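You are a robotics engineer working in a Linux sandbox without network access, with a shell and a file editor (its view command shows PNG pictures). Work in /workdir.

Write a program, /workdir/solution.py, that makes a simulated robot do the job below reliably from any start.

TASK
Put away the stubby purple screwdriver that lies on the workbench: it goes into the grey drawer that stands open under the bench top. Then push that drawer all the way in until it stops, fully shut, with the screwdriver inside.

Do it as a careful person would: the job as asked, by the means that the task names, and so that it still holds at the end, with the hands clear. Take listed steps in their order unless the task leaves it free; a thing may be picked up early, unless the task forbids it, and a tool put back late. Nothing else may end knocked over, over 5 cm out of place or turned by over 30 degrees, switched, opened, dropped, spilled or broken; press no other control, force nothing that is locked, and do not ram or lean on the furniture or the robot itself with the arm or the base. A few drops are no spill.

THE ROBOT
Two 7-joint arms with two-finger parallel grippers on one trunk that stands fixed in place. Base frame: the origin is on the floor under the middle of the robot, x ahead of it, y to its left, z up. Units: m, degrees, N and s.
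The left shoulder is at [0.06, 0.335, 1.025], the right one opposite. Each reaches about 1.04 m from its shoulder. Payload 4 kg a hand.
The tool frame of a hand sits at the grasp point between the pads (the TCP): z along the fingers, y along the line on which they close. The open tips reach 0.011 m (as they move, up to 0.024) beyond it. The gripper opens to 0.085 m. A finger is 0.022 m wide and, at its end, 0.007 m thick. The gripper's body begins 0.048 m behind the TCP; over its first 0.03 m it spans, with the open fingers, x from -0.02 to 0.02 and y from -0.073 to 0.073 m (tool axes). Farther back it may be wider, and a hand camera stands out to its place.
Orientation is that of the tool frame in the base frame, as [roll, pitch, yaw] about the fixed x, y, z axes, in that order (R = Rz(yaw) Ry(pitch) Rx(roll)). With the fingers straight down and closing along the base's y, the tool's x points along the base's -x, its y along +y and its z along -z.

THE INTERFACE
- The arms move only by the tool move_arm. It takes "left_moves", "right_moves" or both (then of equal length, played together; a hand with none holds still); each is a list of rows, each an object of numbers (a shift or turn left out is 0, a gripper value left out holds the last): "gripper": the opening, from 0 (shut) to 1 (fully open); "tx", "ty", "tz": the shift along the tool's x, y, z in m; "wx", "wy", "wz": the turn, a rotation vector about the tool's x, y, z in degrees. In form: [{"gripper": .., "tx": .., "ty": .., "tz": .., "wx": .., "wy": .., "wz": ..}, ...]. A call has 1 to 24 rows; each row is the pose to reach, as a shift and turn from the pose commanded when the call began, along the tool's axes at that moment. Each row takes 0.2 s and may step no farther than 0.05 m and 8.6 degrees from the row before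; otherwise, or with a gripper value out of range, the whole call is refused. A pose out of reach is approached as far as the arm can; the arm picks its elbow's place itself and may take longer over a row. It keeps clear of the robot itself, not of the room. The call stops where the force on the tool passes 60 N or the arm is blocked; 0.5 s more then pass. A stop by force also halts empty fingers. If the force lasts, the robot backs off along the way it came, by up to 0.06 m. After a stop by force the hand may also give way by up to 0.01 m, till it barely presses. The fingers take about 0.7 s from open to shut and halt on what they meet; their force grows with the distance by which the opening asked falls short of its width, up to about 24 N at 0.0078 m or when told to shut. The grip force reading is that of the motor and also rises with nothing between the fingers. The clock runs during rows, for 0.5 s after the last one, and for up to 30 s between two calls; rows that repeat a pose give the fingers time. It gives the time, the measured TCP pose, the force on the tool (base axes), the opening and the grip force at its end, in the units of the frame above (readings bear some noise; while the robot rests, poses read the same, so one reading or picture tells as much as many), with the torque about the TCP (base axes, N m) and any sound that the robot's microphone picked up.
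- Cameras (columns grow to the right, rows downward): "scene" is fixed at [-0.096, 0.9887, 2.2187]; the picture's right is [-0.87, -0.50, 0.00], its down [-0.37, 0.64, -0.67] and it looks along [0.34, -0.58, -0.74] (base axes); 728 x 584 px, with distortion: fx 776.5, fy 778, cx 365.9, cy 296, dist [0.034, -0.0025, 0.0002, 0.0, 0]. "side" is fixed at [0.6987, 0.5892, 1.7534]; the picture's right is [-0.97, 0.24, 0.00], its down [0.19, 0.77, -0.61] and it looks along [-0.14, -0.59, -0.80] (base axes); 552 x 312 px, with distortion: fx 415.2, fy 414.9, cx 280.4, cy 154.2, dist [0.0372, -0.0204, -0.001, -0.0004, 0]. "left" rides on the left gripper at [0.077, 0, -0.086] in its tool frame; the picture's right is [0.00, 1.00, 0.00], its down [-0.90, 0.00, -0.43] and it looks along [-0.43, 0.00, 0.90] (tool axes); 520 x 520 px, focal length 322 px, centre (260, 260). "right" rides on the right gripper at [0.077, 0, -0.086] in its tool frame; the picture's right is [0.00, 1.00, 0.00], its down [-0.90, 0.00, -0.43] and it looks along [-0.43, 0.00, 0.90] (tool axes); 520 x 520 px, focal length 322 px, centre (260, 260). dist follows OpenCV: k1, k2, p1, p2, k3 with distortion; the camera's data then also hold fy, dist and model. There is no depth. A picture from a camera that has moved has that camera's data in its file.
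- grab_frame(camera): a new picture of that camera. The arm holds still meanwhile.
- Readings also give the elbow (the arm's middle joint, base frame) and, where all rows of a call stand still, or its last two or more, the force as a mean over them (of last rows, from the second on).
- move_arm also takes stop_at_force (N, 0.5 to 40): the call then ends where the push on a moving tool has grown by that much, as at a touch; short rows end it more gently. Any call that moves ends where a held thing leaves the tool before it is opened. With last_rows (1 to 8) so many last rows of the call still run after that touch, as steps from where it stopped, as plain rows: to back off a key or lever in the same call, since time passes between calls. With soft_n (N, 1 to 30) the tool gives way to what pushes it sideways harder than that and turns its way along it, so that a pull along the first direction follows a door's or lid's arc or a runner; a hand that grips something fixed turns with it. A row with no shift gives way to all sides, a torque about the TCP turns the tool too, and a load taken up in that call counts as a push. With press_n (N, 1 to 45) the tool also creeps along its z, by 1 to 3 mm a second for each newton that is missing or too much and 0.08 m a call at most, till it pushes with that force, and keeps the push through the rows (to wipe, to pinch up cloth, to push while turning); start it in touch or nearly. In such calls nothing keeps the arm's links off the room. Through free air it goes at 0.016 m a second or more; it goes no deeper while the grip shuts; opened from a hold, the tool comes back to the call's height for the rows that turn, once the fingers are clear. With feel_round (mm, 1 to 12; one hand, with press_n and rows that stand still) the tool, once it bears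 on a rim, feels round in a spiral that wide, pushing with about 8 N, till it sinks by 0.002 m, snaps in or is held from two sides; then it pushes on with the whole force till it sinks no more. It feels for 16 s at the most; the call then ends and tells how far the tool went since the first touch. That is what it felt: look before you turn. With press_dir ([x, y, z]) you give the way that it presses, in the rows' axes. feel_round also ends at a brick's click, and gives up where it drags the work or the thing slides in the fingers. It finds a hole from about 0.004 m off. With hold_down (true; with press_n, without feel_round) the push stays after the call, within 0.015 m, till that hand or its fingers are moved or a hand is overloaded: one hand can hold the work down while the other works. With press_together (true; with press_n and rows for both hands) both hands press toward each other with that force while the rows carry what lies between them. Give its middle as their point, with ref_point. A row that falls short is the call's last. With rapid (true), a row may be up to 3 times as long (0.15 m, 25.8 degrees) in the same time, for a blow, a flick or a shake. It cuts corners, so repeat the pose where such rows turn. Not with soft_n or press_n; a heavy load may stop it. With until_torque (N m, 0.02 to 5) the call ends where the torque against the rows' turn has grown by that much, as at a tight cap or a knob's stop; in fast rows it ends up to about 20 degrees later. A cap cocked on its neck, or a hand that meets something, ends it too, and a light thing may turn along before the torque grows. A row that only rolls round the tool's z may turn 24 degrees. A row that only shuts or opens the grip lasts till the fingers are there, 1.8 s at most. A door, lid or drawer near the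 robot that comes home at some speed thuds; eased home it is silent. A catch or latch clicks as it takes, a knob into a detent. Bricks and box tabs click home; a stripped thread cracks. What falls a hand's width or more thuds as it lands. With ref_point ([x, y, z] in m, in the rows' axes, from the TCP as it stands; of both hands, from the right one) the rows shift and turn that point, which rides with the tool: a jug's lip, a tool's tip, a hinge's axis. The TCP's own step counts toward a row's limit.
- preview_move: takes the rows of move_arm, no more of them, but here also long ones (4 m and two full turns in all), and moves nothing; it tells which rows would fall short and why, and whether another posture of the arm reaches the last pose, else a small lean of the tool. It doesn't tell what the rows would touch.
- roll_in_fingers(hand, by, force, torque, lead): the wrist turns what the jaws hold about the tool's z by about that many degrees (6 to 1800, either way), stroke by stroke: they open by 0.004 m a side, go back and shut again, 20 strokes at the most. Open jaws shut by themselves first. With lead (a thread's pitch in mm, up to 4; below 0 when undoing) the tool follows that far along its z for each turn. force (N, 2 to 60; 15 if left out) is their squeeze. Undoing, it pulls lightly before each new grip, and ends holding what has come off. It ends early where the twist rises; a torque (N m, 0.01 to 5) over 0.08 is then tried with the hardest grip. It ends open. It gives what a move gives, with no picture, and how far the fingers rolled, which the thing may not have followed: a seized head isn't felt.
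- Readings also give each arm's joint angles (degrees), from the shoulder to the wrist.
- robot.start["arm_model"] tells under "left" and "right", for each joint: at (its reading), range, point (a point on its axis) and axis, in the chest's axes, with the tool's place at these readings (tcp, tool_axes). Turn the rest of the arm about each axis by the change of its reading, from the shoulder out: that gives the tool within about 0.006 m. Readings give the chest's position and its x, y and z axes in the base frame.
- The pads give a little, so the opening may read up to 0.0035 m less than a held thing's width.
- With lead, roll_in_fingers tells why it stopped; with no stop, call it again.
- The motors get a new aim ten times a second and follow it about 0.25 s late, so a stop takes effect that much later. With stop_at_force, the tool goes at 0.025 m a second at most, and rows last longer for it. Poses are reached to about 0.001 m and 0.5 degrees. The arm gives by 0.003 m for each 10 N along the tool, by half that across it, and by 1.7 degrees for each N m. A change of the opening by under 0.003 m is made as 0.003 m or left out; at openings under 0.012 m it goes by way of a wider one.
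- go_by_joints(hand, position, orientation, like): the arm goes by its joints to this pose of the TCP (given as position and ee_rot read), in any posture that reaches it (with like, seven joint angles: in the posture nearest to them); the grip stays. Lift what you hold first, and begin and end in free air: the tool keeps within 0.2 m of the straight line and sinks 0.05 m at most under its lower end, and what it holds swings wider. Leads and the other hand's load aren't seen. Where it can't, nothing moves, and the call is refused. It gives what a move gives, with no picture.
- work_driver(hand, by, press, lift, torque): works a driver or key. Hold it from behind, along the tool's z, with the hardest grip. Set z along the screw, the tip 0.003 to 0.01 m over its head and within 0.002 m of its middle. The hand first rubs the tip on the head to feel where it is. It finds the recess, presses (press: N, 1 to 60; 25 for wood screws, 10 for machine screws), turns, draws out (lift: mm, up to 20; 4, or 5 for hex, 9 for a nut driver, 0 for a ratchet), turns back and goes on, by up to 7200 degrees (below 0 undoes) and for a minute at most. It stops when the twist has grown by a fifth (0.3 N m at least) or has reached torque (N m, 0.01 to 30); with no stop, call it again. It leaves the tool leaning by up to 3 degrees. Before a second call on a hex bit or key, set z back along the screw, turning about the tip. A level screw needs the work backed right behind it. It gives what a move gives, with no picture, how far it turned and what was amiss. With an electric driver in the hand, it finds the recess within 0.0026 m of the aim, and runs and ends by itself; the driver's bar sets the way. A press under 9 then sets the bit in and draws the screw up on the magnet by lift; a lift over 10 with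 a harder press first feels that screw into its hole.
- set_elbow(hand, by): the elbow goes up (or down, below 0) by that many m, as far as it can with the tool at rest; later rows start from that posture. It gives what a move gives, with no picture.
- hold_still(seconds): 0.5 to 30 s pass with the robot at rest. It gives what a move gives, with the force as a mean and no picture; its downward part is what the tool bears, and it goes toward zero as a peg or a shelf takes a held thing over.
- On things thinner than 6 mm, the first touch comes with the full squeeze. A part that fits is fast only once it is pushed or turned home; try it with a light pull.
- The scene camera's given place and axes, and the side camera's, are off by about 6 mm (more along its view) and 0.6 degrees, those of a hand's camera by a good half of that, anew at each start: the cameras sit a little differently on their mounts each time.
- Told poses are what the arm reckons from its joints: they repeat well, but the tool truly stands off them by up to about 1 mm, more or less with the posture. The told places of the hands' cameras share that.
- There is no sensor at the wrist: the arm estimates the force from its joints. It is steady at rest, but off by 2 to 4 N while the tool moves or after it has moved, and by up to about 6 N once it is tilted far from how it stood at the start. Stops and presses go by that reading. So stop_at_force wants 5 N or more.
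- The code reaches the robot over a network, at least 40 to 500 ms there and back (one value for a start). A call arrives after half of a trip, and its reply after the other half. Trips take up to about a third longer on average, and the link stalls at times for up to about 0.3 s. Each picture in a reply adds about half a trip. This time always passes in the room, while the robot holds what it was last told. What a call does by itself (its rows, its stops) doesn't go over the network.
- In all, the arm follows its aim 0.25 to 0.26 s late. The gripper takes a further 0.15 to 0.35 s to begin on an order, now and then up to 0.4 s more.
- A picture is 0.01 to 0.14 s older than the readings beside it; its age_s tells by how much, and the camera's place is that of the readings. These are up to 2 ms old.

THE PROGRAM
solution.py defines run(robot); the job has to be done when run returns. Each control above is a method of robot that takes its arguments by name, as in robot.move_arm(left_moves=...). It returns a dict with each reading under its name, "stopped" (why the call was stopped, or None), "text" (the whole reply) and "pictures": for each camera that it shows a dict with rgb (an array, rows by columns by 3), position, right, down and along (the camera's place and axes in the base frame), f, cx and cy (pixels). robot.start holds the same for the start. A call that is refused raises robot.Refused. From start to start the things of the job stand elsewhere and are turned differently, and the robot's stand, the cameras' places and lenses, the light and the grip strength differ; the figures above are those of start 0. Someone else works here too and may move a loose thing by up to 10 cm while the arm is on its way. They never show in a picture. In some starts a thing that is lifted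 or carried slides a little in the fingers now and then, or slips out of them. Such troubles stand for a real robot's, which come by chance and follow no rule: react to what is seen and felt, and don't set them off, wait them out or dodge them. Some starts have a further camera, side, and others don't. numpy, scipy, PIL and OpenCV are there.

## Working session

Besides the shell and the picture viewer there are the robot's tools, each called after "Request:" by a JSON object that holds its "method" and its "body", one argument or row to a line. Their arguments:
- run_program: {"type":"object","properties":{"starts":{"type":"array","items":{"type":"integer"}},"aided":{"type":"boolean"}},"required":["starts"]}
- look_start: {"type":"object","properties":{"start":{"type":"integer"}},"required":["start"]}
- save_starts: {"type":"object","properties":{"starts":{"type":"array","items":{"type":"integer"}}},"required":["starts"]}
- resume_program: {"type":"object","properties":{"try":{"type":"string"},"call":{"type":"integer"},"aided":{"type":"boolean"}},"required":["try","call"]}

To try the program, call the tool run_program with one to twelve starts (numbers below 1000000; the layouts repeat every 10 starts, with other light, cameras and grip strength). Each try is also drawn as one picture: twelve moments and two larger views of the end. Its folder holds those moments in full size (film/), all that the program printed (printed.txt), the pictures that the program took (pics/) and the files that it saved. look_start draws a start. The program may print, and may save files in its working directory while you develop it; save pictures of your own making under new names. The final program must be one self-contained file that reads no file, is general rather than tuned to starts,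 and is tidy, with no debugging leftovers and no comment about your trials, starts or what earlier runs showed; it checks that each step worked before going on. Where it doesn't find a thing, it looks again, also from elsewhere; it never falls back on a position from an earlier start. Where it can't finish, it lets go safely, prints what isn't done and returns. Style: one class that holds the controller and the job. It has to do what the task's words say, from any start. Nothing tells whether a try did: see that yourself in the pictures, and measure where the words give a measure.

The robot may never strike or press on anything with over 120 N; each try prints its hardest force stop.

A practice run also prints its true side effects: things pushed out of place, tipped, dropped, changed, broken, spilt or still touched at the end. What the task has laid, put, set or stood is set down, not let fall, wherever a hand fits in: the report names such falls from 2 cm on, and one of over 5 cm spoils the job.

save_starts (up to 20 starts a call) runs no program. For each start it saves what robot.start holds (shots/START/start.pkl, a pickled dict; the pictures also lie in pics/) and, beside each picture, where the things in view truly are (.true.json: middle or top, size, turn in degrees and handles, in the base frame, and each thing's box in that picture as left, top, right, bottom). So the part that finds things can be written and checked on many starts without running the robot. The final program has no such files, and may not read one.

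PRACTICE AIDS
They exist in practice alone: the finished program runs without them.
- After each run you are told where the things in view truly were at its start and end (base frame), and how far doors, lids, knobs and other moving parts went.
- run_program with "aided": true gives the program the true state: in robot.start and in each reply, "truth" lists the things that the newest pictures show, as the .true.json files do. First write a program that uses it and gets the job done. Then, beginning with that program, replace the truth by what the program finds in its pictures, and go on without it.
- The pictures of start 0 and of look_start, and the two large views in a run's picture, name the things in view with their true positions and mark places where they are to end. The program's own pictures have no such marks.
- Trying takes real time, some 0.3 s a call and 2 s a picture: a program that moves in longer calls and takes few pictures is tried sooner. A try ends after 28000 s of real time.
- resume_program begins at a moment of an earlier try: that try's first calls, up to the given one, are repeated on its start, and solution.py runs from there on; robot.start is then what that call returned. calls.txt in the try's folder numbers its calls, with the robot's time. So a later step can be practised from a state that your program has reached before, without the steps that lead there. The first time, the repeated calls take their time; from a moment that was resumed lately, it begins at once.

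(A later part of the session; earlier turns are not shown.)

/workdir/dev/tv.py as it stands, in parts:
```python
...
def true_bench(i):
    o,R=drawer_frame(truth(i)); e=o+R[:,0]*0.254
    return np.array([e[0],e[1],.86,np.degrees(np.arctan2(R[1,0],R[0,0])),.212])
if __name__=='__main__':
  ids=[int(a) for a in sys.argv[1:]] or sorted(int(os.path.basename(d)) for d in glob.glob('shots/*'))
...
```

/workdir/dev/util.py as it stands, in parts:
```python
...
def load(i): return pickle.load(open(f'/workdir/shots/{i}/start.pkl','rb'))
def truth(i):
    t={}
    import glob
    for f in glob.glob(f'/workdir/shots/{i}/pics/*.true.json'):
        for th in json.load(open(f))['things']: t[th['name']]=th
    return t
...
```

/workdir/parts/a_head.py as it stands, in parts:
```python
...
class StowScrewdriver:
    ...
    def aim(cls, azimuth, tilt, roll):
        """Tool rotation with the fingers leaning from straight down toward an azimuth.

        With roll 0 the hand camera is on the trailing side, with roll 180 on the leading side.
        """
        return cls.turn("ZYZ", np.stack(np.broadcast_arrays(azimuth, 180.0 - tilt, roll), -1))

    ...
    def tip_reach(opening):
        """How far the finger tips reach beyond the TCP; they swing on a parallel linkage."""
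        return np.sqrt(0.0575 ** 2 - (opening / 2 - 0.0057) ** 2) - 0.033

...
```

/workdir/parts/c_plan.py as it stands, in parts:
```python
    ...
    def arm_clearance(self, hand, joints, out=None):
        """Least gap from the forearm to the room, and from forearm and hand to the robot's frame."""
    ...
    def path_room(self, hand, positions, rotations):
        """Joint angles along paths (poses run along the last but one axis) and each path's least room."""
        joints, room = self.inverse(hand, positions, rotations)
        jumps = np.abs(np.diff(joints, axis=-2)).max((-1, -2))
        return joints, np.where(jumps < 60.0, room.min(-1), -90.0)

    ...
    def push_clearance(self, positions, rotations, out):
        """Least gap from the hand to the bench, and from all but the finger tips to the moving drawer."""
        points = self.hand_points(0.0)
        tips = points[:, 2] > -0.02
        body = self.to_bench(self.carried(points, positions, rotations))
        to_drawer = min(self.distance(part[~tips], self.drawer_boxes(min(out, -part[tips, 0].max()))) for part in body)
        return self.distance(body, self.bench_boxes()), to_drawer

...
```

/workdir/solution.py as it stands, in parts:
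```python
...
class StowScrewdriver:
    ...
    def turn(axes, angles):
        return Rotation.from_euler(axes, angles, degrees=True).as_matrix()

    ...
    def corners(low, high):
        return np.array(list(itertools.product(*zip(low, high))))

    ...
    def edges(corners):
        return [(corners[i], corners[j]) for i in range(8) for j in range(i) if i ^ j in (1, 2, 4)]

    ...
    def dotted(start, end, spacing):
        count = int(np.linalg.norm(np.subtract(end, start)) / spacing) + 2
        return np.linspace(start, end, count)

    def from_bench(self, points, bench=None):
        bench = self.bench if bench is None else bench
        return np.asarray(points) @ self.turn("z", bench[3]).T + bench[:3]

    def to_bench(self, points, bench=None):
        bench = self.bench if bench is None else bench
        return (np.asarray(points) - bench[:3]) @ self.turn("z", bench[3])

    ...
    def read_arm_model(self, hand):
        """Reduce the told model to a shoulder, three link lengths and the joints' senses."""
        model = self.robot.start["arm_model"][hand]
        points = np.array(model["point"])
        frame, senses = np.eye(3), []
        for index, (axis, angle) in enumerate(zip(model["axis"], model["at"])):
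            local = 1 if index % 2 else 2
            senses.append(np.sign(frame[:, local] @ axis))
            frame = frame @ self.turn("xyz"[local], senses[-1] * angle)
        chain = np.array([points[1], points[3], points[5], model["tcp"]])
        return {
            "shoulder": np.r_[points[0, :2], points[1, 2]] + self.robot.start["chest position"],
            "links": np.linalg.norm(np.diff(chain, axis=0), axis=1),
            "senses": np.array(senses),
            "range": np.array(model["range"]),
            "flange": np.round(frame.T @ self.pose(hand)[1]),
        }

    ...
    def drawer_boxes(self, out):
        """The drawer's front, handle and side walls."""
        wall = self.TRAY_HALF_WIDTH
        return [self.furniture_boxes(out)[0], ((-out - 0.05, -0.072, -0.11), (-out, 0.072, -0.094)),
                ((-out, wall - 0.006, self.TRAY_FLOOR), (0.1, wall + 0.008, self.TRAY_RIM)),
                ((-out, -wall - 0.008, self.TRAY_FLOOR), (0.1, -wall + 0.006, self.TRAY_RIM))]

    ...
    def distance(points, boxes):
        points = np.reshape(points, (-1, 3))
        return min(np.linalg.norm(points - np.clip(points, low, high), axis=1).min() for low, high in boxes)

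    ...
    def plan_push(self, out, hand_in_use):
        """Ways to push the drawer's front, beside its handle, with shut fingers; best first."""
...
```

View /workdir/pics/m1.png

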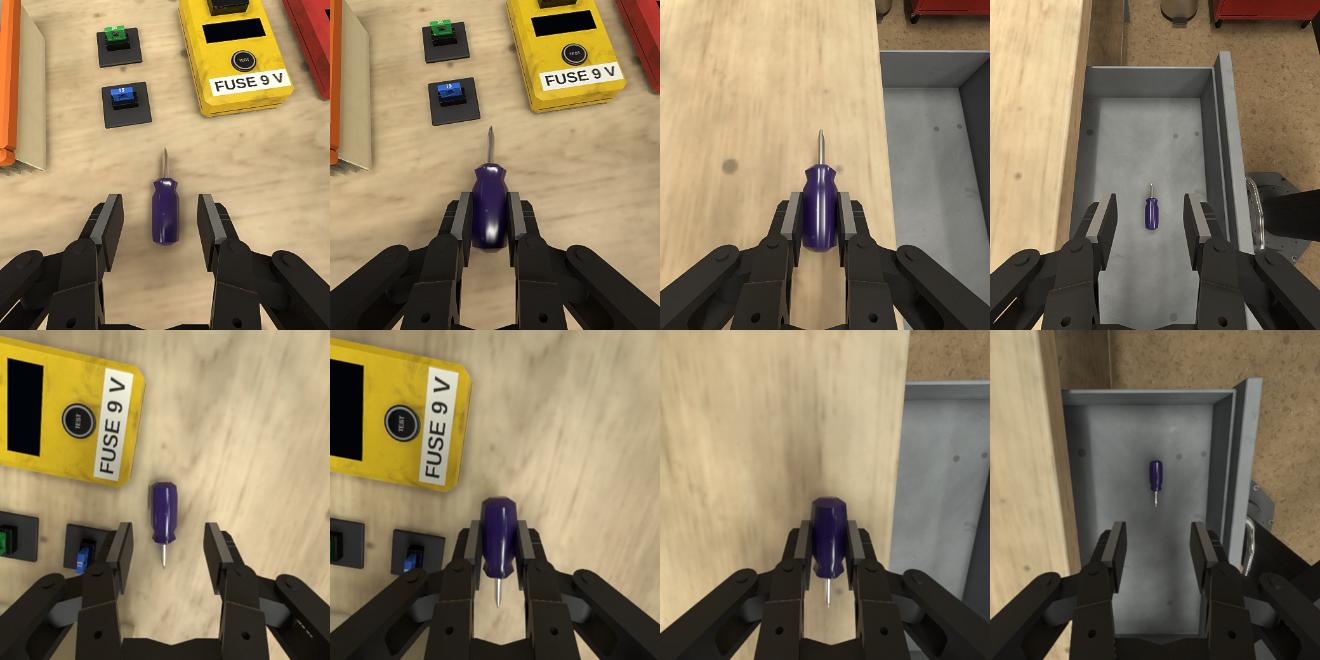

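```bash
cd /workdir && nproc && cat > dev/ts.py <<'E'
import sys,time,types,itertools; sys.path.insert(0,'dev'); sys.path.insert(0,'.')
from util import *
from solution import StowScrewdriver as C
from multiprocessing import Pool
s=load(0)
def stand(yaw,a,l):
    j=C(types.SimpleNamespace(start=s)); p=j.turn('z',yaw)@[a+0.009,l,0]; j.bench=np.array([p[0],p[1],.86,yaw,.212]); return j
def beam_gap(j):
    pts=np.vstack([j.dotted(a,b,.02) for a,b in j.edges(j.corners(*j.BEAM))]); b=j.to_bench(pts); b[:,2]=-0.1
    return min(j.distance(b,j.drawer_boxes(.212)), (-b[:,0]).min())
def job(k):
    j=stand(*k); g=beam_gap(j)
    if g<0.03: return None
    t0=time.time(); pp=j.plan_push(.212,None)
    d=min(np.linalg.norm((j.from_bench((0.058,0,0))-j.arms[h]['shoulder'])[:2]) for h in j.HANDS)
    return f"{k} beam {g:.2f} far {d:.2f} n {len(pp)} t {time.time()-t0:.1f} "+(f"{pp[0][0]} {[np.round(v,3).tolist() for v in pp[0][2].values()]}" if pp else 'NONE')
if __name__=='__main__':
    ks=[(0,a,l) for a in (.441,.491,.541,.591,.691) for l in (0.005,.105,.205,.305,.405)]+[(45,a,l) for a in (.491,.541,.591,.691) for l in (-.345,-.245,-.145,-.045,0.105)]+[(90,a,l) for a in (.541,.641) for l in (-.545,-.445)]
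    with Pool(4) as P:
        for r in P.imap(job,ks):
            if r: print(r)
E
OMP_NUM_THREADS=1 python3 dev/ts.py; python3 - <<'E'
import sys; sys.path.insert(0,'/workdir/dev')
from util import *
from tv import true_bench,C
import types
t=truth(1); j=C(types.SimpleNamespace(start=load(1))); j.bench=true_bench(1)
for i in (0,1,2,3,6,7):
  tb=true_bench(i)
  for n,x in truth(i).items():
    if n not in t or i==1:
      t[n]=x
      if 'centre' in x: print(n, j.to_bench(x['centre'],tb).round(3), x.get('size'))
E
```

```text
2
(0, 0.441, 0.005) beam 0.03 far 0.55 n 0 t 1.1 NONE
(0, 0.441, 0.105) beam 0.03 far 0.50 n 0 t 1.1 NONE
(0, 0.441, 0.205) beam 0.03 far 0.47 n 0 t 1.0 NONE
(0, 0.441, 0.305) beam 0.03 far 0.45 n 0 t 0.7 NONE
(0, 0.441, 0.405) beam 0.03 far 0.45 n 26 t 1.1 left [0.15, -15, 75, 85, -30, [0.036, 0.039, 0.034]]
(0, 0.491, 0.005) beam 0.08 far 0.59 n 0 t 1.3 NONE
(0, 0.491, 0.105) beam 0.08 far 0.55 n 0 t 1.3 NONE
(0, 0.491, 0.205) beam 0.08 far 0.51 n 0 t 1.2 NONE
(0, 0.491, 0.305) beam 0.08 far 0.50 n 0 t 0.7 NONE
(0, 0.491, 0.405) beam 0.08 far 0.50 n 26 t 1.1 left [0.15, -15, 75, 85, -30, [0.036, 0.039, 0.036]]
(0, 0.541, 0.005) beam 0.13 far 0.64 n 4 t 2.1 right [-0.15, -30, 45, 85, -90, [0.021, 0.015, 0.034]]
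(0, 0.541, 0.105) beam 0.13 far 0.59 n 5 t 1.9 right [-0.15, -30, 45, 85, -90, [0.021, 0.015, 0.033]]
(0, 0.541, 0.205) beam 0.13 far 0.56 n 4 t 1.5 left [-0.15, 30, 45, 85, 90, [0.021, 0.015, 0.03]]
(0, 0.541, 0.305) beam 0.13 far 0.55 n 6 t 1.0 right [-0.15, 30, 45, 85, 90, [0.021, 0.015, 0.03]]
(0, 0.541, 0.405) beam 0.13 far 0.55 n 37 t 1.4 left [0.15, -15, 75, 85, -30, [0.036, 0.039, 0.044]]
(0, 0.591, 0.005) beam 0.18 far 0.68 n 40 t 0.9 left [-0.15, 15, 30, 85, 0, [0.036, 0.016, 0.055]]
(0, 0.591, 0.105) beam 0.18 far 0.64 n 40 t 1.1 left [-0.15, 15, 45, 85, -30, [0.035, 0.021, 0.046]]
(0, 0.591, 0.205) beam 0.18 far 0.61 n 40 t 1.3 right [-0.15, 0, 45, 85, -30, [0.037, 0.026, 0.034]]
(0, 0.591, 0.305) beam 0.18 far 0.60 n 40 t 1.1 right [-0.15, 0, 45, 85, -30, [0.037, 0.026, 0.034]]
(0, 0.591, 0.405) beam 0.18 far 0.60 n 40 t 1.0 right [-0.15, 15, 45, 85, -30, [0.035, 0.021, 0.032]]
(0, 0.691, 0.005) beam 0.28 far 0.77 n 40 t 0.7 right [0.15, 0, 60, 85, -30, [0.037, 0.027, 0.075]]
(0, 0.691, 0.105) beam 0.28 far 0.73 n 40 t 0.7 left [-0.15, 15, 60, 85, -30, [0.035, 0.03, 0.079]]
(0, 0.691, 0.205) beam 0.28 far 0.71 n 40 t 0.9 right [-0.15, 0, 60, 85, -30, [0.037, 0.032, 0.075]]
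(0, 0.691, 0.305) beam 0.28 far 0.70 n 40 t 0.9 right [-0.15, 0, 60, 85, -30, [0.037, 0.032, 0.075]]
(0, 0.691, 0.405) beam 0.28 far 0.70 n 40 t 0.8 right [-0.15, 15, 60, 85, -30, [0.035, 0.03, 0.063]]
(45, 0.491, -0.345) beam 0.05 far 0.61 n 40 t 0.8 left [-0.15, -15, 60, 85, -30, [0.036, 0.01, 0.094]]
(45, 0.491, -0.245) beam 0.05 far 0.52 n 40 t 1.0 left [-0.15, 0, 45, 85, -30, [0.037, 0.026, 0.119]]
(45, 0.541, -0.345) beam 0.10 far 0.63 n 40 t 0.8 left [0.15, 0, 45, 85, -30, [0.037, 0.026, 0.069]]
(45, 0.541, -0.245) beam 0.08 far 0.55 n 40 t 0.8 left [-0.15, 0, 45, 85, -30, [0.037, 0.026, 0.161]]
(45, 0.591, -0.345) beam 0.15 far 0.66 n 40 t 0.6 left [-0.15, -15, 75, 85, -30, [0.036, 0.016, 0.125]]
(45, 0.591, -0.245) beam 0.12 far 0.58 n 40 t 0.7 left [-0.15, -15, 75, 85, -30, [0.036, 0.016, 0.064]]
(45, 0.591, -0.145) beam 0.05 far 0.51 n 40 t 0.7 left [-0.15, 0, 60, 85, -30, [0.037, 0.032, 0.115]]
(45, 0.691, -0.345) beam 0.25 far 0.72 n 40 t 0.6 left [-0.15, -15, 75, 85, -30, [0.036, 0.016, 0.191]]
(45, 0.691, -0.245) beam 0.19 far 0.65 n 40 t 0.6 left [-0.15, -15, 75, 85, -30, [0.036, 0.016, 0.125]]
(45, 0.691, -0.145) beam 0.12 far 0.59 n 40 t 0.6 left [-0.15, 0, 75, 85, 30, [0.037, 0.03, 0.107]]
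(45, 0.691, -0.045) beam 0.05 far 0.54 n 40 t 0.6 left [-0.15, 0, 60, 85, -30, [0.037, 0.032, 0.115]]
(45, 0.691, 0.105) beam 0.03 far 0.49 n 40 t 1.0 left [-0.15, 15, 60, 85, -30, [0.035, 0.03, 0.083]]
(90, 0.541, -0.545) beam 0.07 far 0.56 n 40 t 0.6 left [0.15, 0, 60, 85, -30, [0.037, 0.027, 0.17]]
(90, 0.541, -0.445) beam 0.05 far 0.47 n 40 t 0.6 left [-0.15, -15, 75, 85, -30, [0.036, 0.016, 0.196]]
(90, 0.641, -0.545) beam 0.15 far 0.61 n 40 t 0.5 left [0.15, 0, 75, 85, 30, [0.037, 0.035, 0.163]]
(90, 0.641, -0.445) beam 0.05 far 0.54 n 40 t 0.4 left [-0.15, -15, 75, 85, -30, [0.036, 0.016, 0.197]]
purple stubby screwdriver [ 0.288 -0.004  0.011] [0.08, 0.022, 0.022]
left workbench drawer [-0.009 -0.    -0.125] None
new air filter [0.37  0.215 0.03 ] [0.217, 0.167, 0.06]
new blue fifteen amp fuse [0.351 0.035 0.015] [0.019, 0.005, 0.018]
fifteen amp spare fuse holder [0.351 0.035 0.006] [0.045, 0.045, 0.012]
new green thirty amp fuse [0.42  0.035 0.015] [0.019, 0.005, 0.018]
fuse tester key [ 0.358 -0.076  0.03 ] None
thirty amp spare fuse holder [0.42  0.035 0.006] [0.045, 0.045, 0.012]
fuse tester [ 0.39  -0.076  0.019] [0.08, 0.135, 0.039]
test pen key [ 0.336 -0.31   0.02 ] None
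relay tester key [ 0.358 -0.195  0.03 ] None
brake fluid test pen [ 0.335 -0.371  0.01 ] [0.152, 0.02, 0.02]
relay tester [ 0.391 -0.195  0.019] [0.08, 0.135, 0.039]
brass hose union [ 0.41  -0.414  0.012] [0.058, 0.024, 0.024]
breather valve [ 0.45  -0.334  0.012] [0.058, 0.024, 0.024]
black charger clamp [ 0.36  -0.589  0.009] [0.099, 0.042, 0.017]
```

```bash
cd /workdir && cat > dev/ts2.py <<'E'
import sys,itertools,collections; sys.path.insert(0,'dev')
from ts import *
def path(j,wide,slant,t0,t1,roll,out,goal,z):
    start=-out-0.03
    deeps=np.r_[[start]*3,np.linspace(start,goal,10)]; heights=np.r_[np.linspace(.08,z,4)[:3],np.full(10,z)]
    tilts=np.interp(deeps,(start,min(0.02,goal)),(t0,t1)); R=j.aim(j.bench[3]+slant,tilts,roll)
    tips=j.from_bench(np.stack([deeps,np.full_like(deeps,wide),heights],1)); return tips-j.tip_reach(0.)*R[:,:,2],R
def study(k,out,goal,z,grid):
    j=stand(*k); why=collections.Counter(); good=[]
    G=list(itertools.product(*grid)); P=[path(j,*g,out,goal,z) for g in G]
    for h in j.HANDS:
        Q,rooms=j.path_room(h,np.array([p[0] for p in P]),np.array([p[1] for p in P]))
        for g,p,q,r in zip(G,P,Q,rooms):
            if r<6: why['room']+=1; continue
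            a=j.arm_clearance(h,q,-j.SHUT_DEPTH)
            if a<.025: why['arm']+=1; continue
            b,d=j.push_clearance(*p,out)
            if b<.015: why['bench']+=1; continue
            if d<.006: why['drawer']+=1; continue
            good.append((round(min(a-.02,b,2*d,r/600),3),h,g,round(r),round(a,3),round(b,3),round(d,3)))
    print(k,out,goal,dict(why),len(good)); [print('   ',x) for x in sorted(good)[::-1][:3]]
for k in [(0,.541,.205),(0,.491,.005),(0,.491,.205),(0,.441,.105)]:
    study(k,.212,.07,-.14,[(-.16,.16),(-45,-30,0,30,45),(20,35,50),(70,80,90),(-90,-45,0,45,90)])
    study(k,.212,-.08,-.075,[(-.16,.16),(-45,0,45),(10,25),(25,),(-90,-45,0,45,90)])
    study(k,.08,.07,-.14,[(-.16,.16),(-60,-45,-30,0,30,45,60),(50,70),(70,80,90),(-90,-45,0,45,90)])
E
OMP_NUM_THREADS=1 python3 dev/ts2.py
```

```text
(0, 0.541, 0.205) 0.212 0.07 {'room': 613, 'bench': 98, 'drawer': 33, 'arm': 139} 17
    (np.float64(0.018), 'right', (-0.16, 0, 20, 80, 0), 15, np.float64(0.038), np.float64(0.039), np.float64(0.015))
    (np.float64(0.017), 'right', (-0.16, 0, 20, 70, 0), 15, np.float64(0.044), np.float64(0.017), np.float64(0.014))
    (np.float64(0.017), 'left', (-0.16, 0, 20, 80, 0), 10, np.float64(0.038), np.float64(0.039), np.float64(0.015))
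(0, 0.541, 0.205) 0.212 -0.08 {'room': 80} 40
    (np.float64(0.04), 'right', (-0.16, -45, 25, 25, -90), 24, np.float64(0.103), np.float64(0.055), np.float64(0.02))
    (np.float64(0.04), 'left', (-0.16, 45, 25, 25, 90), 26, np.float64(0.105), np.float64(0.055), np.float64(0.02))
    (np.float64(0.039), 'right', (-0.16, -45, 25, 25, 90), 41, np.float64(0.103), np.float64(0.039), np.float64(0.02))
(0, 0.541, 0.205) 0.08 0.07 {'room': 520, 'bench': 188, 'arm': 64, 'drawer': 45} 23
    (np.float64(0.029), 'right', (0.16, 30, 50, 90, 90), 24, np.float64(0.049), np.float64(0.039), np.float64(0.015))
    (np.float64(0.029), 'right', (-0.16, -30, 50, 90, -90), 23, np.float64(0.049), np.float64(0.039), np.float64(0.015))
    (np.float64(0.029), 'left', (-0.16, 30, 50, 90, 90), 26, np.float64(0.049), np.float64(0.039), np.float64(0.021))
(0, 0.491, 0.005) 0.212 0.07 {'room': 603, 'bench': 19, 'drawer': 17, 'arm': 261} 0
(0, 0.491, 0.005) 0.212 -0.08 {'room': 69, 'arm': 10} 41
    (np.float64(0.041), 'right', (0.16, 0, 10, 25, 45), 33, np.float64(0.068), np.float64(0.065), np.float64(0.02))
    (np.float64(0.041), 'right', (0.16, 0, 10, 25, -45), 28, np.float64(0.082), np.float64(0.065), np.float64(0.02))
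    (np.float64(0.041), 'left', (-0.16, 0, 10, 25, 45), 28, np.float64(0.084), np.float64(0.065), np.float64(0.02))
(0, 0.491, 0.005) 0.08 0.07 {'room': 520, 'bench': 64, 'drawer': 78, 'arm': 172} 6
    (np.float64(0.017), 'right', (0.16, 0, 50, 70, 0), 43, np.float64(0.052), np.float64(0.017), np.float64(0.032))
    (np.float64(0.017), 'left', (-0.16, 0, 50, 70, 0), 42, np.float64(0.052), np.float64(0.017), np.float64(0.032))
    (np.float64(0.011), 'right', (-0.16, -30, 50, 80, -90), 14, np.float64(0.031), np.float64(0.022), np.float64(0.014))
(0, 0.491, 0.205) 0.212 0.07 {'room': 571, 'bench': 45, 'arm': 271, 'drawer': 11} 2
    (np.float64(0.012), 'left', (-0.16, 30, 20, 80, 45), 19, np.float64(0.032), np.float64(0.016), np.float64(0.008))
    (np.float64(0.01), 'right', (-0.16, 30, 20, 80, 45), 6, np.float64(0.032), np.float64(0.016), np.float64(0.008))
(0, 0.491, 0.205) 0.212 -0.08 {'room': 75, 'arm': 4} 41
    (np.float64(0.04), 'right', (-0.16, -45, 25, 25, -90), 29, np.float64(0.07), np.float64(0.055), np.float64(0.02))
    (np.float64(0.04), 'left', (-0.16, 45, 25, 25, 90), 29, np.float64(0.075), np.float64(0.055), np.float64(0.02))
    (np.float64(0.039), 'right', (-0.16, -45, 25, 25, 90), 40, np.float64(0.07), np.float64(0.039), np.float64(0.02))
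(0, 0.491, 0.205) 0.08 0.07 {'room': 536, 'bench': 119, 'arm': 152, 'drawer': 28} 5
    (np.float64(0.017), 'right', (-0.16, 0, 50, 70, 0), 26, np.float64(0.052), np.float64(0.017), np.float64(0.032))
    (np.float64(0.016), 'left', (-0.16, 0, 50, 70, 0), 9, np.float64(0.052), np.float64(0.017), np.float64(0.032))
    (np.float64(0.011), 'right', (-0.16, -30, 50, 80, -90), 31, np.float64(0.031), np.float64(0.022), np.float64(0.014))
(0, 0.441, 0.105) 0.212 0.07 {'room': 530, 'arm': 370} 0
(0, 0.441, 0.105) 0.212 -0.08 {'room': 66, 'arm': 25} 29
    (np.float64(0.037), 'left', (-0.16, 0, 10, 25, 0), 22, np.float64(0.058), np.float64(0.077), np.float64(0.018))
    (np.float64(0.029), 'right', (-0.16, -45, 10, 25, 0), 19, np.float64(0.049), np.float64(0.048), np.float64(0.015))
    (np.float64(0.027), 'right', (-0.16, -45, 10, 25, 90), 19, np.float64(0.047), np.float64(0.039), np.float64(0.02))
(0, 0.441, 0.105) 0.08 0.07 {'room': 515, 'arm': 248, 'bench': 41, 'drawer': 36} 0
```

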